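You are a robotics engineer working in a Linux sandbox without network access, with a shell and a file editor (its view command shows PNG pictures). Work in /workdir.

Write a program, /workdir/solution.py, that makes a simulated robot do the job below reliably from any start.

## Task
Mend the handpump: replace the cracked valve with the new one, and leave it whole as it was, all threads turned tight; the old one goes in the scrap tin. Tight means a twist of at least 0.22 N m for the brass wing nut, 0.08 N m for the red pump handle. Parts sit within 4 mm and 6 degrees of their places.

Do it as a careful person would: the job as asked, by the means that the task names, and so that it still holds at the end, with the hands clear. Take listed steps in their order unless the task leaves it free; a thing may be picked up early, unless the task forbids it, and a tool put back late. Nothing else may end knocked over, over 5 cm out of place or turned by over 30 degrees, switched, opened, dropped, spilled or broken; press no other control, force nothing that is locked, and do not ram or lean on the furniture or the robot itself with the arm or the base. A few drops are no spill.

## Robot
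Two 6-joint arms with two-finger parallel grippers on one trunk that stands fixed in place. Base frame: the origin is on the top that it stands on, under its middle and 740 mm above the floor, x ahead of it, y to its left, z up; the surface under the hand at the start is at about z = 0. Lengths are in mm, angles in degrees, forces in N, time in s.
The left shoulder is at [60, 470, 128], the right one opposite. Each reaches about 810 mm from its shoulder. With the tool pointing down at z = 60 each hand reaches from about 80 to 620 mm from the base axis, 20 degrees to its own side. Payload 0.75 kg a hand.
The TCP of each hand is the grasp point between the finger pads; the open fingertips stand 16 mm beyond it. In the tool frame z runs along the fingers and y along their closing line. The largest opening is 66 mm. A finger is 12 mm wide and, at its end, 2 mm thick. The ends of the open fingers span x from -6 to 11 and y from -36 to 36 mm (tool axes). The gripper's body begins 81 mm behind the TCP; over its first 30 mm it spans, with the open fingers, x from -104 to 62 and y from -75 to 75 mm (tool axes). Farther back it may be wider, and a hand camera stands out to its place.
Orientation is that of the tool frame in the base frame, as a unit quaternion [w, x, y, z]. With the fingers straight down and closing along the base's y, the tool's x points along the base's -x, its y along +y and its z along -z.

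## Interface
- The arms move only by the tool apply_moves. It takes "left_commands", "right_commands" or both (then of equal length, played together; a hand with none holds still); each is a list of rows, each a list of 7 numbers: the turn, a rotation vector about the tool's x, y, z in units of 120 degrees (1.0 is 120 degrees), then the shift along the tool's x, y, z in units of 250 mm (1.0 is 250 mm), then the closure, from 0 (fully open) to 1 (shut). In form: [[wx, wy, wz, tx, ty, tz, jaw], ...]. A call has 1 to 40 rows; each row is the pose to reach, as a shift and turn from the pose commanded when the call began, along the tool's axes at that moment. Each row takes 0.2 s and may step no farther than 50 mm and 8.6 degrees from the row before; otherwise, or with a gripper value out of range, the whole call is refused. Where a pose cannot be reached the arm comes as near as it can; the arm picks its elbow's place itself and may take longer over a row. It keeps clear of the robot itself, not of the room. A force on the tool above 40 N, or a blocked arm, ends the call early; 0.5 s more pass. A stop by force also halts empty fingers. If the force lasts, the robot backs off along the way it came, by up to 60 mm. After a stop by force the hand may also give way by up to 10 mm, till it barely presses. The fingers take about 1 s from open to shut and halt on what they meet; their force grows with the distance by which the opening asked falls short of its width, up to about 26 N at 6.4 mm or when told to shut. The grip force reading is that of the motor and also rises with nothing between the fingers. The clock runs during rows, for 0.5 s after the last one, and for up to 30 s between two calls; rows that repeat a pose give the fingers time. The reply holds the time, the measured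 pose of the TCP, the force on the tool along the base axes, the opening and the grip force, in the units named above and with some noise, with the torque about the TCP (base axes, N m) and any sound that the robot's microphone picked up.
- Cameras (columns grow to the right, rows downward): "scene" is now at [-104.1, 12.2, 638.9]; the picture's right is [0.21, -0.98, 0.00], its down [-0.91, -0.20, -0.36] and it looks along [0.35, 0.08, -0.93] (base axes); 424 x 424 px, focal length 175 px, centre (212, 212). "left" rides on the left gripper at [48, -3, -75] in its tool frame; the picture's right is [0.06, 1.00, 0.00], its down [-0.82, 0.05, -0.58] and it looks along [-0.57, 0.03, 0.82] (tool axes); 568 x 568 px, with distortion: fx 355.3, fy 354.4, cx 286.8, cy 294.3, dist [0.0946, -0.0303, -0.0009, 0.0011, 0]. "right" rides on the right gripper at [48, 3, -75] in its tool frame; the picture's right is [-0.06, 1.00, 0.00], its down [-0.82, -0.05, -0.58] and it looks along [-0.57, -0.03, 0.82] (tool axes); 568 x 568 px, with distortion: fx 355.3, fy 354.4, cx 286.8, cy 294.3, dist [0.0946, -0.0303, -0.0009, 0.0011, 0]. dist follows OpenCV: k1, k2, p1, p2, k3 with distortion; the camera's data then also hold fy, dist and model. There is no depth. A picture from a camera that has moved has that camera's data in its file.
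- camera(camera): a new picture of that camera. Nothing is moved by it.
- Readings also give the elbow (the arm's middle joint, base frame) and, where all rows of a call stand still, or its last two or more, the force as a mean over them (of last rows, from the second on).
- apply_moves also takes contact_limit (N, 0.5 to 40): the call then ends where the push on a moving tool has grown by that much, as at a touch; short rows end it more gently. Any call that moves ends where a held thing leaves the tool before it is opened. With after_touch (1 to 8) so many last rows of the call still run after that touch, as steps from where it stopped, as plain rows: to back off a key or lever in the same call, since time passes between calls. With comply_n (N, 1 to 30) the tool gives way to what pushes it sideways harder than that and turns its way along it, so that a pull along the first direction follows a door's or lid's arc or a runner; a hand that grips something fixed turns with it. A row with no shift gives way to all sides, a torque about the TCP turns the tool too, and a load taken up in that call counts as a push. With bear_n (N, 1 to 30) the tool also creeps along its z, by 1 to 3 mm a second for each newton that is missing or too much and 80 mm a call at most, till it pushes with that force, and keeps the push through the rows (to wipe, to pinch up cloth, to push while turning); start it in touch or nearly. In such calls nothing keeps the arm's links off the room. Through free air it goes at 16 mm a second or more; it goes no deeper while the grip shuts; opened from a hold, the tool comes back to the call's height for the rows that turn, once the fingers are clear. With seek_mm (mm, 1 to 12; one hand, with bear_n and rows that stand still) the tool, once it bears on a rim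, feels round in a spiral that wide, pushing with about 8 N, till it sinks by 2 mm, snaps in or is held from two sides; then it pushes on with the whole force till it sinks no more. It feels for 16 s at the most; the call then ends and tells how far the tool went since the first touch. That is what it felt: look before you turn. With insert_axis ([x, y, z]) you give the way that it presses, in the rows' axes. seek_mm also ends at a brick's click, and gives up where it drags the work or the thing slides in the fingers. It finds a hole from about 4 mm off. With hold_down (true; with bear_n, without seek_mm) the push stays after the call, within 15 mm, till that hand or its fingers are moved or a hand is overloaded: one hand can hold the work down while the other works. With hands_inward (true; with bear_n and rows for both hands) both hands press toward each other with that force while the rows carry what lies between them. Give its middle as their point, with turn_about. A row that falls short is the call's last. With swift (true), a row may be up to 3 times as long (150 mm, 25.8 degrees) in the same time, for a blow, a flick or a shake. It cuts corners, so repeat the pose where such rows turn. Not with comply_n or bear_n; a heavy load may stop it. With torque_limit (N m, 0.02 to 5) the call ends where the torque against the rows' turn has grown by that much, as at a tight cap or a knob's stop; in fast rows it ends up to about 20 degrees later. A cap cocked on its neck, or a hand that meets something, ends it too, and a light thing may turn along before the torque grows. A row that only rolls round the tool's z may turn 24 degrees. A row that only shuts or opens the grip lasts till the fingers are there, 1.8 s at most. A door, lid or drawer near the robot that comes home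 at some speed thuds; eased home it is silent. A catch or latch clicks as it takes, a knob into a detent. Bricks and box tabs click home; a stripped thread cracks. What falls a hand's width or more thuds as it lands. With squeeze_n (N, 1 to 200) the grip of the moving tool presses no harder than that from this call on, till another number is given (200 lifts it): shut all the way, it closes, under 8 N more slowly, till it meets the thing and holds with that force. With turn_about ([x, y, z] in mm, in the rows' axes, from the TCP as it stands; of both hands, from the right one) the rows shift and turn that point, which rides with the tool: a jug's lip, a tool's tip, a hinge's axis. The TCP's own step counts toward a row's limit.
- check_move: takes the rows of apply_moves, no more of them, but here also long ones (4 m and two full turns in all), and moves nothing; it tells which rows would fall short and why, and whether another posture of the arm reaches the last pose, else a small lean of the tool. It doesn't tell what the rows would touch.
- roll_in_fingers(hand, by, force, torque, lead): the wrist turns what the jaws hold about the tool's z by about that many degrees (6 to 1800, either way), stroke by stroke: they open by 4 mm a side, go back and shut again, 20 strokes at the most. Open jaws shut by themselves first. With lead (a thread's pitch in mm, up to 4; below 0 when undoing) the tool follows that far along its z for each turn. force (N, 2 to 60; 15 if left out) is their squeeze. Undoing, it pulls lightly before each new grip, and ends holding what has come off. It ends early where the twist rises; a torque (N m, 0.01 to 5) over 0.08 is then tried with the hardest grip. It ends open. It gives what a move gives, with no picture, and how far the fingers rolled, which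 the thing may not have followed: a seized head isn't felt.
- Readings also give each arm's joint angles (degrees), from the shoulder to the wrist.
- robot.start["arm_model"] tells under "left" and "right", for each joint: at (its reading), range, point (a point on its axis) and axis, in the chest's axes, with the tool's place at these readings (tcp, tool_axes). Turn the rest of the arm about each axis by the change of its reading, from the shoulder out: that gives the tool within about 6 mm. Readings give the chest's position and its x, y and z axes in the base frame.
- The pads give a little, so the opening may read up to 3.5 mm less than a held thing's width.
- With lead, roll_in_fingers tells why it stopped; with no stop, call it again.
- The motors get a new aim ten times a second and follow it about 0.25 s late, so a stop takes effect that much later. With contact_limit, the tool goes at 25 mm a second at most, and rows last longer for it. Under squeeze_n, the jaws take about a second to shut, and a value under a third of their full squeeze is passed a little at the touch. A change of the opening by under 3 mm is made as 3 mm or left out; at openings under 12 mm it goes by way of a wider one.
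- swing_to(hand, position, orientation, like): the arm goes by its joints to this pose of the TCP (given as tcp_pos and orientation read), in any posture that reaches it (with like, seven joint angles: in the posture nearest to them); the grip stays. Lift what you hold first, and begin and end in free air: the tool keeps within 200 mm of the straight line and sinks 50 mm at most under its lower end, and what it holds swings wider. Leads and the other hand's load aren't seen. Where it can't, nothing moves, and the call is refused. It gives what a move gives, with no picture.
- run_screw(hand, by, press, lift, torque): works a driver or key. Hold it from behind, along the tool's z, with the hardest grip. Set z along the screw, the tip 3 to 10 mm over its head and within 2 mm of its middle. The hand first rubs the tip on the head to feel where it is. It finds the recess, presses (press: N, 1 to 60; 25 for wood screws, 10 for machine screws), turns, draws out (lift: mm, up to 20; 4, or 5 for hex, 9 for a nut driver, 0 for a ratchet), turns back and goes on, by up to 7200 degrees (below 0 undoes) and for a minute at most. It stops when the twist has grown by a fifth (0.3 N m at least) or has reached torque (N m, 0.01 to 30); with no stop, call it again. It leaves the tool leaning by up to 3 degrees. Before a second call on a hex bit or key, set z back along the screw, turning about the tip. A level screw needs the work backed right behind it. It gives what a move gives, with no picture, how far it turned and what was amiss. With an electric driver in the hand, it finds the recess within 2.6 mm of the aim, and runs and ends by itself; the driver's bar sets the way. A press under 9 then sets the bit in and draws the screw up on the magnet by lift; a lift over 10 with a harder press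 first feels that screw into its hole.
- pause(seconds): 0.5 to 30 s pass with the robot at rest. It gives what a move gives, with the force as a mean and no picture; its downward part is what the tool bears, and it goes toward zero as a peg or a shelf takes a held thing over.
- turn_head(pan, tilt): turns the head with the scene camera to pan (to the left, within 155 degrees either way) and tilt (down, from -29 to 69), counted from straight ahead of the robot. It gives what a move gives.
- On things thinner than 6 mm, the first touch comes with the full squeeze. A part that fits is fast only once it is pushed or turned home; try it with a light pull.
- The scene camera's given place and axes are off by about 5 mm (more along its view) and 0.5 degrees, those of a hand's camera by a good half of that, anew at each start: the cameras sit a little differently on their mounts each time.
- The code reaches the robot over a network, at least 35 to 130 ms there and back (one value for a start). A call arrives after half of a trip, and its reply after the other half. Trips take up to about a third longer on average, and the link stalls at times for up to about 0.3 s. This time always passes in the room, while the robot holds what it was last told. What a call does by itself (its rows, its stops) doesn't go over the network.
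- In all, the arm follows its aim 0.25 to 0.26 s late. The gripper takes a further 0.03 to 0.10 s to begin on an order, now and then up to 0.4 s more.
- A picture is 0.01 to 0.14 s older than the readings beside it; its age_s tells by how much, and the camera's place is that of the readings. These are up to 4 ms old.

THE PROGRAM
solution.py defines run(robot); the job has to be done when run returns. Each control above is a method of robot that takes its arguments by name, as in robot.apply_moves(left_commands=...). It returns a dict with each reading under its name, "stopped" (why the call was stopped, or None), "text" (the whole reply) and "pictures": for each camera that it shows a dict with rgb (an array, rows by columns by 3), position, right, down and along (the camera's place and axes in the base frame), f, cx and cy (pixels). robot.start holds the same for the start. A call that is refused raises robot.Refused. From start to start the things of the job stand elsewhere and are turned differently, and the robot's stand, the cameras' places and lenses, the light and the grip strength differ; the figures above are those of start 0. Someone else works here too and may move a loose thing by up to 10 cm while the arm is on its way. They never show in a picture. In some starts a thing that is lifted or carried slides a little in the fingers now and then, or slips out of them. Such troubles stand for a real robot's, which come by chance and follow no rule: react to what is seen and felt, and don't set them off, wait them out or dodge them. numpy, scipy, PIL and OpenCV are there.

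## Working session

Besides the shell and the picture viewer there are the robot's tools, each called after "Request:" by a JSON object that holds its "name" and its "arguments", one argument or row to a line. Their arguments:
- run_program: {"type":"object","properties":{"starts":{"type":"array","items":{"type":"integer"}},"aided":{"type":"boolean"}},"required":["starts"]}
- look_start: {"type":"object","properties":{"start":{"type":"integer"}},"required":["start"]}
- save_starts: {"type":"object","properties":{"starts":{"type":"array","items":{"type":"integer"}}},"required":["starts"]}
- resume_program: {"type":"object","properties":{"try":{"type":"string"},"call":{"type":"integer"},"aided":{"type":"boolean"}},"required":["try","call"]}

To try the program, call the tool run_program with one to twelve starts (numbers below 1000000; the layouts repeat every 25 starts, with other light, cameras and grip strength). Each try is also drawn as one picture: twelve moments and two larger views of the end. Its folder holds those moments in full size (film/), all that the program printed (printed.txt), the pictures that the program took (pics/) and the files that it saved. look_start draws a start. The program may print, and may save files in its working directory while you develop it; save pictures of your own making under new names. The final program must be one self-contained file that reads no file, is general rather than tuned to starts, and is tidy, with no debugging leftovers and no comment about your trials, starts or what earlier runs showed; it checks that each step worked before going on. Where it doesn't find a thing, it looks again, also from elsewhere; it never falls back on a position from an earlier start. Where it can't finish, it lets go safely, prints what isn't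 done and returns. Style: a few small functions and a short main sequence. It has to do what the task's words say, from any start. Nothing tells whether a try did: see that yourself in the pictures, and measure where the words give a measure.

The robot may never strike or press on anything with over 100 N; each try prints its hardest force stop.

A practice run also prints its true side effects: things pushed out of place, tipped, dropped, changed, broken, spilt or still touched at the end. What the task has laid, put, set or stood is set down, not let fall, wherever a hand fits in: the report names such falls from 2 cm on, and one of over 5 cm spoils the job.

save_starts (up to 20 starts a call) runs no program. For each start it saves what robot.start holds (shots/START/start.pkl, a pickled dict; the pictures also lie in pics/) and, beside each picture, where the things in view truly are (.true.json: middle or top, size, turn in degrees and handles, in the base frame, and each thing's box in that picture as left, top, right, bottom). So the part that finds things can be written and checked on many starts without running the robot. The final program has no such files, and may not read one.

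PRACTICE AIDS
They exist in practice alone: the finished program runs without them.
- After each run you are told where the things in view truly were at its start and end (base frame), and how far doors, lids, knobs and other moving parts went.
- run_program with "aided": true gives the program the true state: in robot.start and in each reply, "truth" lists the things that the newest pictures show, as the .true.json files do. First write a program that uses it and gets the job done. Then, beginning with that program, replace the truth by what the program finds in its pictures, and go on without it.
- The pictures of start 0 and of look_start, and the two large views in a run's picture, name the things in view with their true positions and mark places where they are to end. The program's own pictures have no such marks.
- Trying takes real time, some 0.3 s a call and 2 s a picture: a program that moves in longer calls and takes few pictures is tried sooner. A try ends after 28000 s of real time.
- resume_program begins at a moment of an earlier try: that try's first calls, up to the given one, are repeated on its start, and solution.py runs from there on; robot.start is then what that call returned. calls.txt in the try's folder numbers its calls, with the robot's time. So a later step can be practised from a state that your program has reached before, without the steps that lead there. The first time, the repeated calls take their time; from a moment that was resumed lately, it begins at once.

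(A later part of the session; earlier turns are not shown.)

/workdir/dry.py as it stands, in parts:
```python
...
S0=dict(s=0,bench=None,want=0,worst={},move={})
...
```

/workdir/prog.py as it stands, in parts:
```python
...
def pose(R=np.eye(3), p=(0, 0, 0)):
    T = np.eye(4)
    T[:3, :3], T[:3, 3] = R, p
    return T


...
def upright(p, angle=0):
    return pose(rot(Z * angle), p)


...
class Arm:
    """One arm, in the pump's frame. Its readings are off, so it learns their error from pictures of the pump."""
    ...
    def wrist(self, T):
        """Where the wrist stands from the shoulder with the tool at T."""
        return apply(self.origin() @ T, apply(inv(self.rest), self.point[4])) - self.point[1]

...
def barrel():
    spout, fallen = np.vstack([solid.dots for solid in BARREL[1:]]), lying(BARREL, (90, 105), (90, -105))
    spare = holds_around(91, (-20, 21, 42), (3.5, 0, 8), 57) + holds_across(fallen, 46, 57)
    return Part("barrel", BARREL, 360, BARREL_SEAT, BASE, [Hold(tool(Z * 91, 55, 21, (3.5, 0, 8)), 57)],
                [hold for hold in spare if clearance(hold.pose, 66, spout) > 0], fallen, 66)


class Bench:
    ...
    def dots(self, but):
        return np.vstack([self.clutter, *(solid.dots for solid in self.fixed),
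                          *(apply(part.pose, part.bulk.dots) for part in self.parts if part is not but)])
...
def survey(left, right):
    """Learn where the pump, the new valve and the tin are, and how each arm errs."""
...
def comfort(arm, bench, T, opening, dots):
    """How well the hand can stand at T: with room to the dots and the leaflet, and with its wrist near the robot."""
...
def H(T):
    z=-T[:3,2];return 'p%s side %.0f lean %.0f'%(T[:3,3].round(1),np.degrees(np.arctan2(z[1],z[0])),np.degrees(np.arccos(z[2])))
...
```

```bash
cd /workdir; cat src/c_pictures*; cat lg; cat pl.py | head -60; cat dv.py; cat ev.py
```

```text
# ---------------------------------------------------------------- pictures

# Hue, its spread, and the least and most saturation.
HUES = {"green": (135, 42, .2, 1), "red": (0, 12, .45, 1), "brass": (34, 21, .5, 1), "orange": (24, 13, .5, 1),
        "patina": (120, 35, .13, .45), "wood": (40, 18, .22, .5), "steel": (0, 181, 0, .15)}
NEAR, FAR = (20, 12, 8), (45, 30, 20, 12, 8)  # how many pixels off a fit looks for a colour's edge, step by step


def balance(rgb):
    """Channel gains that give the wooden top, which fills much of this picture, its own colour."""
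    hue, purity, value = cv2.split(cv2.cvtColor(rgb.astype(np.float32), cv2.COLOR_RGB2HSV))
    wood = rgb[(hue > 15) & (hue < 75) & (purity > .1) & (purity < .45) & (value > np.median(value))]
    return np.float32([1.12, 1.01, .8] / np.median(wood / wood.mean(1, keepdims=True), 0))


class Picture:
    def __init__(self, data, place, in_front, gains):
        self.place, self.in_front = place, in_front
        self.focus, self.centre = np.array([data["f"], data["fy"]]), np.array([data["cx"], data["cy"]])
        self.dist = np.array(data["dist"], float)
        self.smooth = cv2.GaussianBlur(data["rgb"].astype(np.float32) * gains, (0, 0), .7)
        hue, purity, value = cv2.split(cv2.cvtColor(self.smooth + 3, cv2.COLOR_RGB2HSV))
        masks = {name: (np.abs(wrap(hue - h)) < spread) & (least <= purity) & (purity <= most)
                 for name, (h, spread, least, most) in HUES.items()}
        for name in ("steel", "wood"):
            masks[name] &= value > .35 * np.median(value)
        self.masks = {name: cv2.GaussianBlur(np.float32(mask), (0, 0), 1.5) for name, mask in masks.items()}

    def pixels(self, T, points):
        """Where the points of a thing at pose T show."""
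        p = apply(inv(self.place) @ T, points)
        x, y = np.moveaxis(p[..., :2] / np.maximum(p[..., 2:], 1), -1, 0)
        k1, k2, p1, p2, k3 = self.dist
        r = np.minimum(x * x + y * y, 1.8)
        g = 1 + r * (k1 + r * (k2 + r * k3))
        return np.stack([x * g + 2 * p1 * x * y + p2 * (r + 2 * x * x),
                         y * g + 2 * p2 * x * y + p1 * (r + 2 * y * y)], -1) * self.focus + self.centre

    def blobs(self, colour, height, least, most):
        """Where patches of a colour lie if they are at this height; least and most bound their area in mm²."""
        _, _, stats, middles = cv2.connectedComponentsWithStats(np.uint8(self.masks[colour] > .5))
        K = np.array([[self.focus[0], 0, self.centre[0]], [0, self.focus[1], self.centre[1]], [0, 0, 1]])
        rays = np.c_[cv2.undistortPoints(middles[:, None], K, self.dist)[:, 0], np.ones(len(middles))] @ self.place[:3, :3].T
        depth = (height - self.place[2, 3]) / rays[:, 2]
        area = stats[:, 4] * (depth / self.focus[0]) ** 2
        return [self.place[:3, 3] + rays[i] * depth[i] for i in np.argsort(-area)
                if i and 0 < depth[i] < 800 and least < area[i] < most]

    def has(self, colour, T, points):
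        return cv2.remap(self.masks[colour], np.float32([self.pixels(T, points)]), None, cv2.INTER_LINEAR)[0]

    def cover(self, T, shape):
        """How many more pixels of a shape at pose T have its own colours than not."""
        lead = 0
        for colour in {solid.colour for solid in shape} - {""}:
            inside = np.zeros(self.masks[colour].shape, np.uint8)
            for solid in shape:
                if solid.colour == colour:
                    cv2.fillConvexPoly(inside, cv2.convexHull(np.int32(self.pixels(T, solid.points).clip(-999, 1999).round())), 1)
            lead += cv2.countNonZero(inside) * (2 * cv2.mean(self.masks[colour], inside)[0] - 1)
        return lead

    def shows(self, T, points, others=()):
        """Which points lie in the picture with none of the (pose, shape) others before them."""
        at = self.pixels(T, points)
        seen = ((at > 4) & (at < len(self.smooth) - 5)).all(1)
        for place, shape in [*self.in_front, *others]:
            eye, there = apply(inv(place), self.place[:3, 3]), apply(inv(place) @ T, points)
            for solid in shape:
                seen[seen] = ~solid.hides(eye, there[seen])
        return seen

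    def outline(self, T, shape, others, step=4):
        """Points on a shape's visible edges, their outward normals in the picture and the colour inside."""
        eye, points, normals, colours = apply(inv(T), self.place[:3, 3]), [], [], []
        for solid in shape:
            front = solid.faces @ np.r_[eye, 1] > 0
            rim = front[:, 0] != front[:, 1]
            use = rim | front[:, 0] & solid.sharp
            ends, at = solid.ends[use], self.pixels(T, solid.ends[use])
            length = np.cumsum(np.r_[0, np.linalg.norm(at[:, 1] - at[:, 0], axis=1).clip(1e-3, 600)])
            i, part = np.divmod(np.interp(np.arange(step / 2, length[-1], step), length, range(len(length))), 1)
            i = i.astype(int)
            along = ends[i, 1] - ends[i, 0]
            p = ends[i, 0] + along * part[:, None]
            normal = (self.pixels(T, p + along * .01) - self.pixels(T, p))[:, ::-1] * [1, -1]
            outward = (normal * (self.pixels(T, p) - self.pixels(T, solid.points.mean(0)))).sum(1)
            points.append(p)
            normals.append(normal * (np.sign(outward) / (np.linalg.norm(normal, axis=1) + 1e-12))[:, None])
            colours.append(np.where(rim[use][i], solid.colour, ""))
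        points, normals, colours = map(np.concatenate, (points, normals, colours))
        seen = self.shows(T, points, [(T, shape), *others])
        return points[seen], normals[seen], colours[seen]

    def edges(self, at, normals, reach, colours=None):
        """How far along each normal the picture has an edge (given colours: where that colour ends)."""
        steps = np.arange(-reach - 1, reach + 1.1, .5 if colours is None else 1)
        line = at[:, None] + normals[:, None] * steps[:, None]

        def sample(image, rows):
            return sum(cv2.remap(image, np.float32(line + k * normals[:, None, ::-1] * [1, -1])[rows], None,
                                 cv2.INTER_LINEAR, borderMode=cv2.BORDER_REPLICATE) for k in (-1.5, 0, 1.5)) / 3

        if colours is None:
            profile = sample(self.smooth, slice(None))
            slope = np.linalg.norm(profile[:, 2:] - profile[:, :-2], axis=2)
        else:
            slope = np.zeros((len(at), len(steps) - 2))
            for colour in set(colours) - {""}:
                profile = sample(self.masks[colour], colours == colour)
                slope[colours == colour] = 25 * (profile[:, :-2] - profile[:, 2:]).clip(0)
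        before, middle, after, steps = slope[:, :-2], slope[:, 1:-1], slope[:, 2:], steps[2:-2]
        peak = middle * (middle >= after) * (middle > before)
        best = np.arange(len(at)), np.argmax(np.sqrt(peak) * np.exp(-.75 * (steps / reach) ** 2), 1)
        fine = (before - after)[best] / np.minimum((before + after - 2 * middle)[best], -1e-6) / 2
        return np.where(peak[best] > 4, steps[best[1]] + fine * (steps[1] - steps[0]), np.nan)

    def fit(self, T, shape, doubt, others=(), rough=()):
        """Lay a shape on its edges, starting at pose T, which may be off by doubt (a nudge or its covariance).

        Gives the pose, the share of the shape's edges that were found, and the covariance that they alone leave."""
        start, prior = T, np.linalg.inv(doubt if np.ndim(doubt) == 2 else np.diag(np.square(doubt)))
        for i, reach in enumerate([*rough, 6, 4, 3, 2, 2]):
            points, normals, colours = self.outline(T, shape, others)
            if len(points) < 10:
                return start, 0, None
            at, step = self.pixels(T, points), np.zeros(6)
            miss = np.nan_to_num(self.edges(at, normals, reach, colours if i < len(rough) else None), nan=1e3)
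            J = np.stack([((self.pixels(T @ nudge(e), points) - at) * normals).sum(1) * 1e3 for e in np.eye(6) * 1e-3], 1)
            for k in range(6):
                weight = 1 / (1 + ((miss - J @ step) / (reach / min(k + 1, 4))) ** 2) ** 2 / (2 + reach ** 2 / 4)
                firm = J.T @ (J * weight[:, None])
                step = np.linalg.solve(firm + prior, J.T @ (weight * miss) - prior @ gap(start, T))
            T = T @ nudge(step)
        return T, (np.abs(miss - J @ step) < 1).sum() / max(len(miss), 30), np.linalg.inv(firm + 1e-6 * np.eye(6))

    def spot(self, guesses, shape, doubt, others=(), rough=NEAR):
        """The best fit that starts from one of the guesses that lie best on the shape's colours."""
        best = sorted(guesses, key=lambda T: -self.cover(T, shape))[:3] if len(guesses) > 3 else guesses
        return max((self.fit(T, shape, doubt, others, r) for T in best for r in ((), rough)),
                   key=lambda found: found[1], default=(HOME, 0, None))


#!/bin/bash
# lg run start pattern [cut] [from-checkpoint] [to-checkpoint]
awk -v a="CHECKPOINT $5\$" -v b="CHECKPOINT $6\$" -v all="$5" 'all==""||$0~a{f=1} $0~b{exit} f' runs/$(printf %03d $1)_start$2/log.txt | grep -E "$3|Error" | grep -v '^ *raise\|^  File' | sed -E 's/TRUE\[/T[/; s/ +/ /g; s/\[ /[/g; s/ tilt / t/g; s/^ //; s/; the commanded pose is now the measured one//; s/ wing nut/ nut/; s/stopped in row//; s/\(the readings are from after th[a-z]*//; s/ M\[[^]]*\]( w[0-9.]+\/0\.[0-9])/\1/' | cut -c1-${4:-190}
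# offline planner on the new code, pump frame
from prog import *
import prog,pickle
prog.LOG[0]=open('/dev/null','w')
LAY={k:v for k,v in pickle.load(open('/workdir/v/layouts.pkl','rb')).items() if k<25}
O=np.array([130,80,0.])
class Rb: start=pickle.load(open('/workdir/shots/0/start.pkl','rb'))
ARM={n:Arm(Rb,n) for n in('left','right')}
for a in ARM.values(): a.pump=pose(p=O)
LIM=np.array([[-66,76],[-104,70],[2,178],[-175,175],[-105,126],[-175,175.]])
def boxpts(lo,hi,st=7):
    g=np.stack(np.meshgrid(*[np.linspace(a,b,max(2,int((b-a)/st)+2)) for a,b in zip(lo,hi)]),-1).reshape(-1,3)
    return g[((g==lo)|(g==hi)).any(1)]
_H={}
def handpts(w):
    w=round(w)
    if w not in _H:
        F=[]
        for z in np.arange(16,-75,-3.):
            hx=np.interp(z,[-75,-50,-6,16],[30,30,13,5]);cx=np.interp(z,[-50,16],[0,3.5]);inner=w/2+(16-z)*.04;outer=w/2+np.interp(z,[-75,-52,16],[29,29,2])
            F+=[[cx+a*hx,s*y,z] for a in(-1,-.5,0,.5,1) for s in(-1,1) for y in(inner,outer)]
        _H[w]=np.vstack([F,boxpts([-22,-75,-105],[22,75,-74]),boxpts([35,-20,-100],[62,20,-73]),boxpts([-104,-35,-150],[-40,35,-93],12),boxpts([-40,-35,-240],[40,35,-105],12)])
    return _H[w]
def sbox(P,lo,hi):
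    d=np.maximum(np.array(lo)-P,P-hi);return np.linalg.norm(np.maximum(d,0),axis=1)+np.minimum(d.max(1),0)
def scyl(P,x,y,r,z0,z1):
    d=np.c_[np.hypot(P[:,0]-x,P[:,1]-y)-r,np.maximum(z0-P[:,2],P[:,2]-z1)];return np.linalg.norm(np.maximum(d,0),axis=1)+np.minimum(d.max(1),0)
LEAF={s:inv(pose(rot(Z*(L['leaf'][1]+90)),[*L['leaf'][0],0]-O)@pose(rot(Y*29),[-96.5,0,0])) for s,L in LAY.items()}
TIN={s:inv(upright([*L['tin'][0],0]-O,L['tin'][1])) for s,L in LAY.items() if L['tin']}
OB=dict(table=lambda P:P[:,2]+20*(P[:,2]>0),base=lambda P:np.minimum(sbox(P,[-44,-84,0],[44,84,11]),scyl(P,0,0,39,0,40.5)),
 studs=lambda P:np.minimum(scyl(P,0,-60,4,0,157),scyl(P,0,60,4,0,157)),barrel=lambda P:np.minimum(scyl(P,0,0,29,0,135),sbox(P,[-78,-11,85],[-20,11,121])),
 plate=lambda P:sbox(P,[-29,-75,135],[29,75,147]),rod=lambda P:scyl(P,0,0,5,135,215),handle=lambda P:sbox(P,[-9,-36,213],[9,36,228]),
 mast=lambda P:np.minimum(scyl(P,-130,-80,52,0,45),scyl(P,-130,-80,32,0,700)),ring=lambda P:scyl(P,150,-240,26,0,36))
TOP=('handle','rod','plate');BARE=TOP+('barrel',)
def ik(name,T,q0=None):
    A=ARM[name];G=A.origin()@T;w=G[:3,3]-200*G[:3,2];best=None
    q1=np.degrees(np.arctan2(A.point[0][1]-w[1],w[0]-60))
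    for q4,q5 in ((0,90),(50,50),(-50,50)) if q0 is None else [(0,0)]:
        q=A.solve(G,np.array([q1,0,100,q4,q5,0.]) if q0 is None else q0)
        if q0 is None: q[3:]=(q[3:]+180)%360-180
        e=np.abs(gap(G,A.chain(q)[2])).max();m=np.minimum(q-LIM[:,0],LIM[:,1]-q).min()
        if e<.5 and (best is None or (m>0)+(q[4]>0)*.5>best[0]): best=((m>0)+(q[4]>0)*.5,q,m)
        if best and best[0]==1.5: break
    return best[1:] if best else (None,-99)
def body(name,T,w,q):
    Pn=apply(T,handpts(w));n0=len(Pn);r=np.zeros(n0)
    if q is not None:
        pt=ARM[name].chain(q)[1]-O;t=np.linspace(0,1,15)[:,None]
        Pn=np.vstack([Pn]+[pt[i]+(pt[i+1]-pt[i])*t for i in(1,2,3)]);r=np.r_[r,np.full(45,35)]
    return Pn,r,n0
def check(name,T,w,skip=(),starts=range(25),q0=None,extra={}):
    q,m=ik(name,T,q0);Pn,r,n0=body(name,T,w,q)
    d={k:(f(Pn)-r).min() for k,f in {**OB,**extra}.items() if k not in skip}
    d['bases']=min(scyl(Pn[:n0],-70,y,100,0,90).min() for y in(390,-550))
    lf=[(sbox(apply(LEAF[s],Pn),[0,-210,0],[40,210,303])-r).min() for s in starts];d['leaf%d'%list(starts)[np.argmin(lf)]]=min(lf)
    low=Pn[:n0][Pn[:n0,2]<70]
    if len(low) and 'tin' not in skip: d['tin']=min([sbox(apply(TIN[s],low),[-60,-60,0],[60,60,30]).min() for s in starts if s in TIN] or [99])
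    return q,m,d
def show(tag,name,T,w,n=3,**k):
    q,m,d=check(name,T,w,**k)
# offline helpers
from prog import *
import prog,pickle,glob,os
prog.LOG[0]=open('/dev/null','w')
def load(f):
    d=pickle.load(open(f,'rb'));p=Picture(d['data'],d['place'],[(d['tool'],fingers(d['width']))],d['gains']);p.rgb=d['data']['rgb'];p.d=d;p.tag=f.split('/')[-2][4:]+' '+f[-7:-4];return p
def pic(run,start,n): return load('/workdir/runs/%03d_start%d/p%03d.pkl'%(run,start,n))
def draw(p,items=(),k=1.,flip=True,crop=None,text=None):
    im=cv2.resize(p.rgb[:,:,::-1],None,fx=k,fy=k,interpolation=cv2.INTER_CUBIC if k>1 else cv2.INTER_AREA)
    for n,(T,shape) in enumerate(items):
        Q,_,_=p.outline(T,shape,[it for j,it in enumerate(items) if j!=n],step=5/k)
        for u in p.pixels(T,Q): cv2.circle(im,tuple((((u+.5)*k-.5)*16).astype(int)),12,[(255,0,255),(255,255,0),(0,255,255)][n%3],-1,cv2.LINE_AA,4)
    if crop is not None:
        c,h=crop;c=(np.array(c)*k).astype(int);h=int(round(h*k));im=cv2.copyMakeBorder(im,h,h,h,h,0);c=c.clip(0,len(im)-2*h);im=im[c[1]:c[1]+2*h,c[0]:c[0]+2*h]
    im=np.ascontiguousarray(im[::-1,::-1] if flip else im);cv2.putText(im,p.tag if text is None else text,(4,16),0,.5,(0,255,255),1);return im
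def zoom(p,point,mm,items=(),size=320,text=None):
    d=np.linalg.norm(p.place[:3,3]-point);k=size/(mm*355/d);return draw(p,items,k,crop=(p.pixels(HOME,[point])[0],size/2/k),text=text)
def grid(ims,cols,out='/workdir/v/a.png'):
    ims=list(ims);h=max(i.shape[0] for i in ims);w=max(i.shape[1] for i in ims)
    ims=[cv2.copyMakeBorder(i,0,h-i.shape[0],0,w-i.shape[1],0) for i in ims]
    while len(ims)%cols: ims.append(ims[0]*0)
    cv2.imwrite(out,np.vstack([np.hstack(ims[i:i+cols]) for i in range(0,len(ims),cols)]))
def seen(run,start,call,what):
    import re
    L=open('/workdir/runs/%03d_start%d/log.txt'%(run,start)).read().split('\n')
    i=[k for k,l in enumerate(L) if ' see ' in l and what in l and int(l.split()[1][1:])>=call][0]
    n=int([l for l in L[:i] if ' PIC ' in l][-1].split()[3]);m=re.search(r'\(\[(.*?)\] yaw (\S+)',L[i])
    return pic(run,start,n),upright([float(v) for v in m.group(1).split()],float(m.group(2)))
if __name__=='__main__':
    import sys
    a=sys.argv[1:];k=float(a[0]);cols=int(a[1]);run=int(a[2]);ims=[]
    for x in a[3:]:
        if ':' in x: s,x=x.split(':')
        lo,_,hi=x.partition('-');ims+=[draw(pic(run,int(s),n),k=k) for n in range(int(lo),int(hi or lo)+1)]
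    grid(ims,cols)
# events of a run: failed sightings, troubles, sounds
import sys,re,glob
for f in sorted(glob.glob('/workdir/runs/%03d_start*/log.txt'%int(sys.argv[1])),key=lambda f:int(re.search(r'start(\d+)',f)[1])):
    if sys.argv[2:] and re.search(r'start(\d+)',f)[1] not in sys.argv[2:]: continue
    print('==',f.split('/')[-2]);ck=None;last=None;n=0
    for l in open(f):
        if 'CHECKPOINT' in l: ck=l.split()[-1]
        m=re.search(r' see (.*?) ([\d.]+) \[',l)
        if (m and float(m[2])<=.5) or re.search('TROUBLE|SOUND|Error|relay|found',l):
            l=re.sub(r' +',' ',l).replace('TRUE[','T[').replace(' wing nut',' nut').strip()
            if m: l=re.sub(r'\[[^]]*\] ','',l,count=1)
            l=re.sub(r' M\[.*?\]','',l)
            key=re.sub(r'[-\d. ]+','',l)
            if key!=last and n<14: print(' ck',ck,l[:150]);n+=1
            last=key
```

```bash
cd /workdir; for s in 61 62 64 53 59; do echo == $s; ./lg 036 $s "CHECKPOINT|TROUBLE|GAVE|END|STEP" 70 | awk '{printf "%s:%s%s ", $1,$3=="CHECKPOINT"?"":$3,$4} END {print ""}'; done
```

```text
== 61

== 62

== 64

== 53

== 59

awk: fatal: cannot open file `runs/030_start62/log.txt' for reading: No such file or directory
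awk: fatal: cannot open file `runs/030_start64/log.txt' for reading: No such file or directory
awk: fatal: cannot open file `runs/030_start53/log.txt' for reading: No such file or directory
awk: fatal: cannot open file `runs/030_start59/log.txt' for reading: No such file or directory
```

```bash
cd /workdir; for s in 61 62 64 53 59; do echo == $s; ./lg 36 $s "CHECKPOINT|TROUBLE|GAVE|END|STEP" 70 | awk '{printf "%s:%s%s ", $1,$3=="CHECKPOINT"?"":$3,$4} END {print ""}'; done; cat st.py; cat t_bias.py; python3 st.py 36 62 10 12 | tail -42 | cut -c1-170
```

```text
== 61
77.2:0 391.4:1 844.5:2 907.8:3 942.3:4 977.4:5 1022.7:6 1066.5:7 1130.7:8 1219.7:9 1242.5:10 1627.5:11 2195.3:STEPright 2530.6:TROUBLEthe 2564.3:STEPright 2589.3:TROUBLEthe 2624.0:STEPright 2649.5:TROUBLEthe 2683.8:STEPright 2771.9:STEPleft 2808.1:STEPright 2808.1:12 2832.2:ENDreal 
== 62
77.1:0 379.8:1 800.8:2 861.1:3 895.4:4 931.0:5 974.9:6 1029.2:7 1117.1:TROUBLEthe 1175.1:8 1258.3:9 1279.5:10 1663.7:11 2317.2:STEPright 2383.2:STEPright 2450.2:STEPleft 2450.2:12 2469.6:ENDreal 
== 64
75.5:0 375.0:1 745.8:TROUBLEthe 829.7:2 894.6:3 928.1:4 965.0:5 1008.6:6 1053.4:7 1094.8:8 1197.9:9 1219.6:10 1627.9:11 2353.2:STEPright 2476.4:STEPright 2778.0:STEPleft 2910.6:STEPleft 2943.7:STEPright 2943.7:12 2968.5:ENDreal 
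== 53
73.6:0 370.1:1 795.7:2 856.8:3 889.9:4 926.4:5 970.8:6 1031.3:STEPyaw 1062.2:STEPvalve 1062.2:7 1102.8:8 1186.0:9 1207.2:10 1585.2:11 2262.9:STEPright 2510.0:STEPright 2574.9:STEPleft 2574.9:end 2579.0:ENDreal 
== 59
77.4:0 402.1:1 854.1:2 920.1:3 955.0:4 993.5:5 1043.0:6 1134.0:7 1197.7:8 1295.1:9 1317.1:10 1740.7:11 2527.7:STEPright 2863.4:STEPright 3022.3:STEPright 3110.8:STEPleft 3110.8:c 3302.7:d 3396.3:e if:raiseTimeoutError('dev TimeoutError::timecap 3402.2:ENDreal 
# strokes digest: st.py run start from_ck to_ck
import sys,re
r,s=int(sys.argv[1]),sys.argv[2];on=False;line='';gapv=None;see=None;T=''
num=r'(-?[\d.]+)'
def ty(l):
    m=re.search(r'yaw (\S+) tilt (\S+) z \[(\S+),',l.split('TRUE')[-1]);return '%s/%s%s'%(m[1][:-2],m[3][:-2],'t'+m[2] if m[2]!='0' else '') if m else ''
def mz(l): return re.search(r'M\[.*, (\S+)\] w',l)[1]
out=[]
for l in open('runs/%03d_start%s/log.txt'%(r,s)):
    if 'CHECKPOINT' in l:
        c=l.split()[-1]
        if c==sys.argv[3]: on=True
        if c==sys.argv[4]: break
    if not on: continue
    t=l.split()[0] if l.strip() else ''
    if ' gap ' in l: gapv=float(l.split()[-1])
    elif ' see ' in l and 'nut' in l: see=re.search(r'yaw (\S+)',l)[1]
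    elif ' grip ' in l and 'nut' in l: out.append('%s %s gap%.1f seen%.0f T%s side%s w%s '%(t.split('.')[0],l.split()[3][0],gapv or 0,float(see),ty(l),re.search(r'side (\S+)',l)[1],re.search(r' w([\d.]+)/',l)[1]))
    elif 'STOP' in l and out: out[-1]+='STOP(%s s%s M%s T%s) '%('tq' if 'torque' in l or 'twist' in l else l.split('STOP')[1][18:40],re.search(r'side (\S+)',l)[1],mz(l),ty(l))
    elif '  tighten' in l: out[-1]+='%.0f:%.0f,'%(100*float(mz(l)),float(ty(l).split('/')[0])) if 'D' in sys.argv else '%.0f,'%(100*float(mz(l)))
    elif ' turned ' in l: out[-1]+=' ->%s s%s M%s w%s'%(l.split()[3][:4],re.search(r'side (\S+)',l)[1],mz(l),re.search(r' w([\d.]+)/',l)[1])
    elif re.search('STEP|TROUBLE|CHECKP|GAVE|on stud',l): out.append(re.sub(r' +',' ',l.strip())[:90])
a=[int(x) for x in sys.argv[5:] if x!='D']
print('\n'.join(x[:230] for x in (out[a[0]:a[1] if a[1:] else None] if a else out)))
import re,glob,numpy as np
for d in sorted(glob.glob('runs/03[1356]_start*')):
    ck=-1;rows={'off':[],'on':[]};ty=None
    for l in open(d+'/log.txt'):
        if 'CHECKPOINT' in l: c=l.split()[-1];ck=int(c) if c.isdigit() else 10 if c=='c' and d[5:8]=='036' and d[-2:]!='59' else 99
        if ' see left wing nut' in l:
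            m=re.search(r'yaw (\S+) tilt (\S+) z \[([\d.]+)',l.split('TRUE')[-1]);ty=(float(m[1]),float(m[3])) if m else None
        if ' gap ' in l and ty and ck in(0,10): rows['off' if ck==0 else 'on'].append((*ty,float(l.split()[-1])));ty=None
    out=''
    for k,v in rows.items():
        if len(v)<10: continue
        v=np.array(v);u=np.degrees(np.unwrap(np.radians(v[:,0])));z=u*1.25/360
        z+=1.25*np.round(np.mean(v[:,1]-147-z-90*1.25/360+.15)/1.25)+90*1.25/360
        e=v[:,2]-z;near=(z<2.6)&(z>-.1)
        f=v[0,2]
        for i in range(1,len(v)):
            if z[i]<-.1: break
            p=f+z[i]-z[i-1];f=p+.4*(v[i,2]-p);last=f-z[i]
        out+=' %s all %.2f near %.2f sd %.2f filt %.2f |'%(k,e.mean(),e[near].mean(),e[near].std(),last)
    if out: print(d[5:],out)
1663.7 c1324 CHECKPOINT 11
1679 r gap0.5 seen-3 T177/0 side-93 w38.8 
1704.2 c1353 on stud ([ -0.6 -60.4 154.6] yaw 94.1 tilt 1.1) TRUE[nut [0, -60, 166] yaw -8
1718 r gap7.8 seen9 T-170/154 side8 w16.8  ->0 s-81 M-0.02 w16.8
1730 r gap7.4 seen-76 T103/153 side8 w38.6  ->0 s-80 M0.07 w38.6
1741 r gap6.0 seen-166 T15/153 side8 w16.7  ->0 s-81 M0.05 w16.7
1750 r gap5.8 seen110 T-71/153 side-64 w16.7  ->0 s-79 M0.05 w16.7
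1759 r gap6.8 seen93 T-87/153 side7 w38.8  ->0 s-80 M0.07 w38.8
1770 r gap5.4 seen4 T-175/153 side8 w16.8  ->0 s-81 M0.07 w16.8
1781 r gap5.1 seen-84 T96/152 side8 w38.8  ->0 s-81 M0.06 w38.8
1791 r gap4.8 seen-173 T8/152 side8 w16.8  ->0 s-81 M0.03 w16.8
1807 r gap5.9 seen99 T-80/152 side8 w38.8  ->0 s-80 M0.01 w38.8
1818 r gap5.7 seen10 T-169/151 side8 w16.8  ->0 s-81 M0.02 w16.8
1829 r gap5.4 seen-76 T103/151 side8 w38.8  ->0 s-80 M0.06 w38.8
1840 r gap3.5 seen-166 T15/151 side8 w16.7  ->0 s-81 M0.05 w16.7
1849 r gap3.3 seen109 T-73/151 side-65 w16.7  ->0 s-80 M0.07 w16.7
1858 r gap3.4 seen94 T-88/151 side8 w38.6  ->0 s-81 M0.04 w38.6
1870 r gap4.5 seen2 T-177/150 side8 w16.8  ->0 s-81 M0.05 w16.8
1881 r gap4.2 seen-84 T94/150 side8 w38.8  ->0 s-80 M0.07 w38.8
1892 r gap4.0 seen-175 T6/150 side8 w16.8  ->0 s-81 M0.01 w16.8
1903 r gap3.4 seen98 T-83/149 side8 w38.8  ->0 s-81 M0.05 w38.8
1915 r gap3.4 seen7 T-172/149 side8 w16.8  ->0 s-81 M0.08 w16.8
1927 r gap1.5 seen-79 T101/149 side12 w38.8 5,6,6,1,8,8,5,9,6,10,7,3,4,4,6,8,4,4, ->0 s-83 M0.06 w38.8
1951 r gap2.8 seen-174 T6/148 side8 w16.8  ->0 s-80 M0.03 w16.8
1962 r gap2.4 seen99 T-81/148 side12 w38.8 4,10,7,4,6,5,8,6,7,8,7,6,6,2,0,8,3,6, ->0 s-83 M0.07 w38.8
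1985 r gap2.2 seen5 T-175/148 side8 w16.8 5,8,7,5,5,4,3,8,2,6,4,7,3,2,4,4,2,6, ->0 s-83 M0.04 w16.8
2008 r gap1.9 seen-86 T94/148 side10 w38.6 4,8,8,5,6,0,9,6,6,9,6,4,10,8,10,5,4,5, ->0 s-83 M0.07 w38.6
2031 r gap1.4 seen179 T1/147 side5 w16.8 8,7,8,9,6,5,8,11,8,6,6,3,9,5,7,6,11, ->0.04 s-82 M0.11 w16.8
2055 r gap1.3 seen94 T-87/147 side11 w38.6 12,7,11,9,13,16,17,22,24,23,22,20,24,28,28,29,31,26,34,10,35,15,36,-4,34,16,34,15,34,29,35,20,35,15,39,16,37,14,40,26,42,18,39,
2122 r gap0.4 seen34 T-147/147 side-50 w38.6 37,18,35,18,34,16,37,16,42,25,37,20,44,33,22,52,22,53,17,48,23,46,19,44,19,-10,12,10,8,-2, ->0.59 s-82 M-0.06 w35.9
2157 r gap0.4 seen30 T-150/147 side-53 w38.6 40,15,32,39,-7,39,20,40,38,24,42,21,47,22,44,33,40,24,46,21,43,19,45,23,33,35,33,22,-15,4,-3,4, ->0.63 s-83 M-0.05 w36.6
2194 r gap0.1 seen27 T-153/147 side-57 w38.6 33,18,34,24,39,29,44,24,43,24,47,21,45,25,50,24,44,38,8,42,20,36,11,32,28,30,-22,5,-5, ->0.67 s-82 M-0.06 w36.9
2229 r gap0.0 seen24 T-155/147 side-59 w38.6 33,18,34,21,38,23,43,36,22,39,26,47,31,30,51,25,42,18,42,28,35,4,28,28,26,22,18, ->0.89 s-82 M0.05 w38.2
2262 r gap-0.2 seen23 T-157/147 side-61 w38.6 31,37,-21,34,-29,40,28,40,16,42,-7,48,7,42,-12,41,28,43,16,40,19,21,25,25,27, ->0.56 s-83 M0.21 w38.4
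2295 r gap0.0 seen21 T-159/147 side-63 w38.6 31,32,39,24,38,27,40,23,50,27,48,29,46,42,23,40,32,42,24,35,20,30,30, ->0.85 s-82 M0.19 w38.4
2317.2 c1927 STEP right strokes 0
2333 l gap0.5 seen84 T-95/147 side84 w16.8  ->p[ s95 M-0.05 w16.5
2345 l gap0.5 seen86 T-95/147 side86 w16.8  ->p[ s95 M-0.01 w16.7
2366 r gap1.3 seen19 T-160/147 side8 w16.5 10,7,6,19,27,31,41,25,66,27,73,33,29,79,37,35,35, ->1.07 s-11 M0.32 w16.3
2383.2 c1984 STEP right strokes 1
2399 l gap0.4 seen86 T-95/147 side92 w16.7 2,18,22,17,14,20,18,16,18,17,17,3,11,31,37,28,53,30,56,27,56,30,60,36,30,59,32,63,42,35,64,37,40,34,66,38,28,65,42,31,68,32,68,
2450.2 c2058 STEP left strokes 1
```

```bash
cd /workdir; python3 t_bias.py | cut -c1-120; for s in 61 64; do python3 st.py 36 $s 10 11 | tail -3 | cut -c1-120;  python3 st.py 36 $s 11 12 | tail -14 | cut -c1-200; done
```

```text
031_start1  off all 0.71 near 0.79 sd 0.18 filt 0.54 |
031_start10  off all 0.92 near 1.06 sd 0.25 filt 0.53 |
031_start2  off all 1.08 near 1.16 sd 0.21 filt 1.02 |
031_start21  off all 0.67 near 0.80 sd 0.11 filt 0.53 |
031_start23  off all 0.97 near 1.08 sd 0.29 filt 0.69 |
031_start4  off all 0.74 near 0.81 sd 0.19 filt 0.64 |
031_start5  off all 0.88 near 0.94 sd 0.24 filt 0.75 |
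033_start31  off all 0.80 near 0.92 sd 0.20 filt 0.70 | on all 0.14 near 0.26 sd 0.10 filt 0.33 |
033_start32  off all 0.98 near 1.16 sd 0.29 filt 0.85 | on all 0.19 near 0.37 sd 0.07 filt 0.38 |
033_start33  off all 0.62 near 0.71 sd 0.17 filt 0.52 | on all 0.27 near 0.39 sd 0.12 filt 0.52 |
033_start36  off all 0.86 near 1.00 sd 0.24 filt 0.69 | on all 0.25 near 0.40 sd 0.11 filt 0.49 |
033_start37  off all 0.73 near 0.83 sd 0.18 filt 0.56 |
033_start39  off all 0.92 near 1.01 sd 0.23 filt 0.71 | on all 0.18 near 0.28 sd 0.07 filt 0.27 |
033_start40  off all 0.67 near 1.05 sd 0.17 filt 0.31 | on all 0.16 near 0.27 sd 0.15 filt 0.33 |
033_start41  off all 0.94 near 1.00 sd 0.29 filt 0.85 | on all 0.00 near 0.11 sd 0.08 filt 0.15 |
033_start43  off all 0.72 near 0.91 sd 0.16 filt 0.34 | on all 0.29 near 0.44 sd 0.09 filt 0.48 |
033_start44  off all 0.43 near 0.62 sd 0.17 filt -0.01 | on all 0.13 near 0.28 sd 0.07 filt 0.33 |
035_start51  off all 0.56 near 0.74 sd 0.10 filt 0.32 |
035_start52  off all 0.41 near 0.59 sd 0.21 filt 0.14 |
036_start53  off all 1.26 near 1.38 sd 0.26 filt 1.22 | on all 0.27 near 0.44 sd 0.09 filt 0.49 |
036_start54  off all 0.65 near 0.76 sd 0.19 filt 0.48 |
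036_start55  off all 0.92 near 1.02 sd 0.16 filt 0.70 | on all 0.16 near 0.34 sd 0.12 filt 0.40 |
036_start56  off all 0.79 near 0.91 sd 0.11 filt 0.61 | on all 0.36 near 0.50 sd 0.11 filt 0.57 |
036_start57  off all 0.48 near 0.68 sd 0.22 filt 0.14 | on all 0.39 near 0.42 sd 0.08 filt 0.49 |
036_start58  off all 1.08 near 1.16 sd 0.20 filt 0.92 | on all 0.65 near 0.53 sd 0.08 filt 0.57 |
036_start59  off all 0.88 near 0.98 sd 0.19 filt 0.64 | on all 0.17 near 0.33 sd 0.16 filt 0.43 |
036_start60  off all 0.72 near 1.00 sd 0.30 filt 0.37 |
036_start61  off all 0.72 near 0.86 sd 0.15 filt 0.50 | on all 0.09 near 0.18 sd 0.10 filt 0.20 |
036_start62  off all 0.84 near 0.95 sd 0.11 filt 0.65 | on all 0.34 near 0.47 sd 0.07 filt 0.52 |
036_start63  off all 1.10 near 0.94 sd 0.68 filt 1.28 |
036_start64  off all 0.72 near 0.83 sd 0.16 filt 0.56 | on all 0.35 near 0.45 sd 0.09 filt 0.46 |
1555 l gap1.2 seen85 T-94/148 side91 w16.8 6,4,7,4,2,4,10,6,8,4,5,5,13,6,8,6,4,4, ->0 s-0 M0.03 w16.8
1579 l gap1.2 seen-7 T173/148 side89 w38.6 8,6,9,4,1,5,9,9,9,7,9,8,6,8,6,7,7,4, ->0.04 s-0 M0.08 w38.6
1604 l gap0.8 seen-97 T84/148 side89 w16.8 6,8,8,6,5,11,7,14,10,12,8,10,8,11,10,12,9,5, ->0.07 s-0 M0.05 w16.8
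2530.6 c2011 TROUBLE the left wing nut is not to be seen on its stud p[ 171. -483.2 291.4]
2546 r gap0.9 seen6 T-173/147 side8 w16.8 17,18,18,16,11,16,0,8,40,12,73,25,103,64,53,49, ->1.56 s-23 M0.34 w16.2
2564.3 c2041 STEP right strokes 1
2589.3 c2058 TROUBLE the left wing nut is not to be seen on its stud p[ 169.4 -480.6 289.9
2604 r gap0.8 seen4 T-174/147 side8 w16.8 18,18,15,13,14,7,1,22,25,41,33,77,35,26,108,60,47,47, ->1.48 s-24 M0.57 w16.2
2624.0 c2090 STEP right strokes 1
2649.5 c2107 TROUBLE the left wing nut is not to be seen on its stud p[ 169.5 -482. 292.8]
2665 r gap0.9 seen3 T-176/147 side8 w16.8 23,18,18,19,16,11,12,5,10,36,20,48,30,89,52,44,39, ->1.19 s-25 M0.43 w16.0
2683.8 c2138 STEP right strokes 1
2706 l gap0.4 seen107 T-73/147 side23 w38.6 32,34,18,37,10,36,22,43,26,48,25,36,22,51,42,-3,41,20,38,25,40,1,30,30,26,22,16, ->0.67 s-1 M0.19 w38.0
2738 l gap0.3 seen105 T-75/147 side95 w16.6 7,-1,1,6,49,35,31,59,31,60,20,61,33,64,29,61,45,37,31,67,40,39,23,58,35,34,30,68,38,37,32,71,36,34,37, ->1.00 s65 M0.31 w16.2
2771.9 c2228 STEP left strokes 2
2787 r gap1.0 seen3 T-177/147 side8 w16.8 25,15,18,15,14,13,5,-10,19,24,44,19,77,36,41,31,119,69,64,61, ->2.00 s-26 M0.5 w16.2
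2808.1 c2262 STEP right strokes 1
1556 l gap1.5 seen-6 T173/148 side89 w38.8 9,5,6,5,6,6,8,4,4,6,6,5,10,7,8,7,11,8, ->0 s-0 M0.04 w38.8
1580 l gap1.0 seen-96 T84/148 side89 w16.7 6,5,3,4,5,1,0,3,3,6,5,4,7,4,6,6,5,4, ->0 s-1 M-0.04 w16.7
1605 l gap0.8 seen175 T-6/147 side91 w38.8 4,7,5,3,7,9,2,7,8,10,8,7,9,9,7,9,8,6, ->0.04 s-0 M0.05 w38.8
2584 l gap0.4 seen123 T-56/147 side38 w38.8 34,18,37,24,36,19,38,19,37,19,42,20,37,25,44,23,44,23,35,21,36,26,34,17,29,26,24,22,-17,-4,-11,-17, ->0.59 s-1 M-0.25 w32.9
2622 l gap0.4 seen122 T-59/147 side38 w38.8 29,29,29,32,33,39,14,42,22,47,18,40,19,53,15,45,21,1,16,25,12,13,5,-2,-19,-20, ->0.81 s-2 M-0.21 w33.5
2655 l gap0.5 seen117 T-62/147 side33 w38.8 32,37,18,31,35,20,40,21,41,17,40,27,48,27,-9,13,25,17,23,14,12,7,-7, ->0.74 s-2 M0.12 w33.2
2686 l gap0.5 seen115 T-65/147 side31 w38.8 31,33,35,-3,33,37,15,33,39,15,48,4,35,9,37,13,34,18,24,27,24,19,-23,-14,-5,-17, ->0.50 s-2 M-0.2 w35.0
2718 l gap0.5 seen114 T-66/147 side30 w38.8 27,31,34,14,26,36,20,35,12,43,22,48,21,41,31,35,14,31,28,-26,-2,11,-10,-6, ->0.52 s-1 M-0.08 w35.3
2750 l gap0.9 seen112 T-68/147 side28 w38.8 31,31,35,20,39,20,41,20,40,22,46,27,42,23,45,24,45,23,39,27,40,23,28,29,-15,2,-2,-7, ->0.59 s-0 M-0.1 w36.3
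2778.0 c2364 STEP left strokes 0
2796 r gap-0.1 seen5 T-174/147 side-80 w38.8  ->p[ s4 M-0.01 w2.8
2807 r gap-0.2 seen-174 T-174/147 side-80 w38.8  ->p[ s7 M-0.19 w17.1
2829 l gap0.5 seen108 T-71/147 side25 w38.8 27,32,32,41,23,42,20,40,24,45,20,48,7,50,22,36,-9,35,-22,5,13,1, ->0.74 s-2 M-0.05 w36.0
2856 l gap0.3 seen106 T-73/147 side95 w16.4 -4,-6,0,18,25,38,7,47,21,46,52,25,57,15,55,23,60,28,57,33,59,35,30,53,30,58,24,62,24,62,26,63,35,36,31,67,29,63,39,39,28,62,39,37,24,68,24,63,32,67,42,30,69
2910.6 c2494 STEP left strokes 2
2928 r gap-0.3 seen-175 T-174/147 side8 w16.7 18,16,14,6,6,13,44,31,65,35,80,60,56,54, ->1.70 s-23 M0.44 w16.4
2943.7 c2525 STEP right strokes 1
```

```bash
cd /workdir; ls runs/036_start62 | grep -v "^p[0-9]" ; cat > t_lay.py <<'E'
from dry import *
import sys
for s in map(int,sys.argv[1:]):
    S0.update(s=s,bench=None,arms=[],rows=0)
    L,R=Arm(Rb,'left'),Arm(Rb,'right');b=prog.survey(L,R)
    b.nuts['left'].pose=upright([0,200,0],100) if np.hypot(*(b.new.pose[:2,3]-[0,135]))<70 else upright([0,135,0],100);b.nuts['right'].pose=upright([300,-250,0],-90);b.piston.pose=upright([270,-380,0],25);b.old.pose=b.tin.pose
    b.barrel.pose=upright([45,-150,0],-35)
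    v=b.new;dots=b.dots(v)
    sc=sorted([(comfort(a,b,v.pose@h.pose,v.opening,dots)+a.wrist(v.pose@h.pose)[0]/100,a.name[0],H(v.pose@h.pose).split('] ')[1].replace('side ','').replace(' lean ','/')) for a in(L,R) for h in v.holds+v.spare],reverse=True)
    main=[x for x in sc if x[2].endswith('/27') and x[1]=='l'][0]
    print(s,v.pose[:2,3].astype(int),'main %.0f %s'%(main[0],main[2]),'|',' '.join('%.0f %s%s'%x for x in sc[:4]))
E
(python3 t_lay.py 0 1 2 3 4 5 6 7 8 9 10 11 12 > v/a.txt & python3 t_lay.py 13 14 15 16 17 18 19 20 21 22 23 24 > v/b.txt; wait; cat v/a.txt v/b.txt)
```

```text
calls.txt
ck_0.pk
ck_1.pk
ck_10.pk
ck_11.pk
ck_12.pk
ck_2.pk
ck_3.pk
ck_4.pk
ck_5.pk
ck_6.pk
ck_7.pk
ck_8.pk
ck_9.pk
film
film.png
log.txt
paths.pk
pics
printed.txt
solution.py
0 [-65 171] main 22 60/27 | 22 l60/27 22 l10/27 22 l-30/27 22 l-0/27
1 [107  70] main 22 90/27 | 22 r-90/27 22 r-80/27 22 r-70/27 22 r-60/27
2 [-130  145] main -99 -0/27 | 22 l40/47 22 l40/42 22 l30/56 22 l30/47
3 [-91 223] main 11 -20/27 | 18 l-30/42 14 l-20/42 14 l-20/56 14 l-20/47
4 [104   6] main 22 90/27 | 22 r-90/27 22 r-80/27 22 r-70/27 22 r-60/56
5 [-123  149] main -99 -0/27 | 22 l30/47 22 l30/42 22 l10/42 22 l-10/42
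6 [ 25 179] main 12 -20/27 | 12 l-20/27 12 l-180/0 11 l-30/27 11 l-20/42
7 [ 31 198] main 22 80/27 | 22 l80/27 22 l50/47 22 l50/42 22 l50/27
8 [ 31 138] main 22 120/27 | 22 l20/47 22 l20/42 22 l120/27 22 l10/47
9 [-114  230] main -4 10/27 | 17 l-30/47 17 l-30/42 12 l-20/56 9 l-20/47
10 [-28 113] main 7 60/27 | 12 l90/42 11 l70/42 11 l80/42 9 l50/56
11 [ 33 258] main 22 -20/27 | 22 l10/47 22 l10/42 22 l-20/27 22 l-180/0
12 [ 87 166] main 22 90/27 | 22 l90/42 22 l90/27 22 l80/42 22 l80/27
13 [-95  29] main -98 -0/27 | -2 l40/42 -3 l-0/42 -5 l-10/42 -6 l40/47
14 [ -7 159] main 14 70/27 | 14 l70/27 13 l80/42 13 l80/27 12 l80/47
15 [ 75 258] main 22 50/27 | 22 l50/27 22 l40/27 22 l30/27 22 l20/27
16 [-58 117] main 10 50/27 | 14 l80/47 12 l30/47 11 l40/42 11 l50/42
17 [-45 190] main 22 -30/27 | 22 l-30/27 22 l-20/27 21 l-10/27 17 l-0/27
18 [209  -5] main 22 150/27 | 22 r-90/56 22 r-90/47 22 r-90/42 22 r-90/27
19 [-83 142] main 22 40/27 | 22 l70/42 22 l40/27 22 l30/27 22 l20/42
20 [ 12 181] main 8 110/27 | 10 l-180/0 9 l-180/0 8 l110/27 7 l-180/0
21 [-25 179] main 9 20/27 | 9 l20/27 8 l30/27 6 l10/27 5 l30/42
22 [-28 234] main 22 -30/27 | 22 l-30/27 20 l-20/27 18 l-10/42 18 l-30/42
23 [-123  101] main -99 -0/27 | 22 l50/56 19 l40/47 18 l30/42 18 l30/47
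24 [-11 191] main 2 40/27 | 3 l-180/0 2 l40/47 2 l40/42 2 l40/27
```

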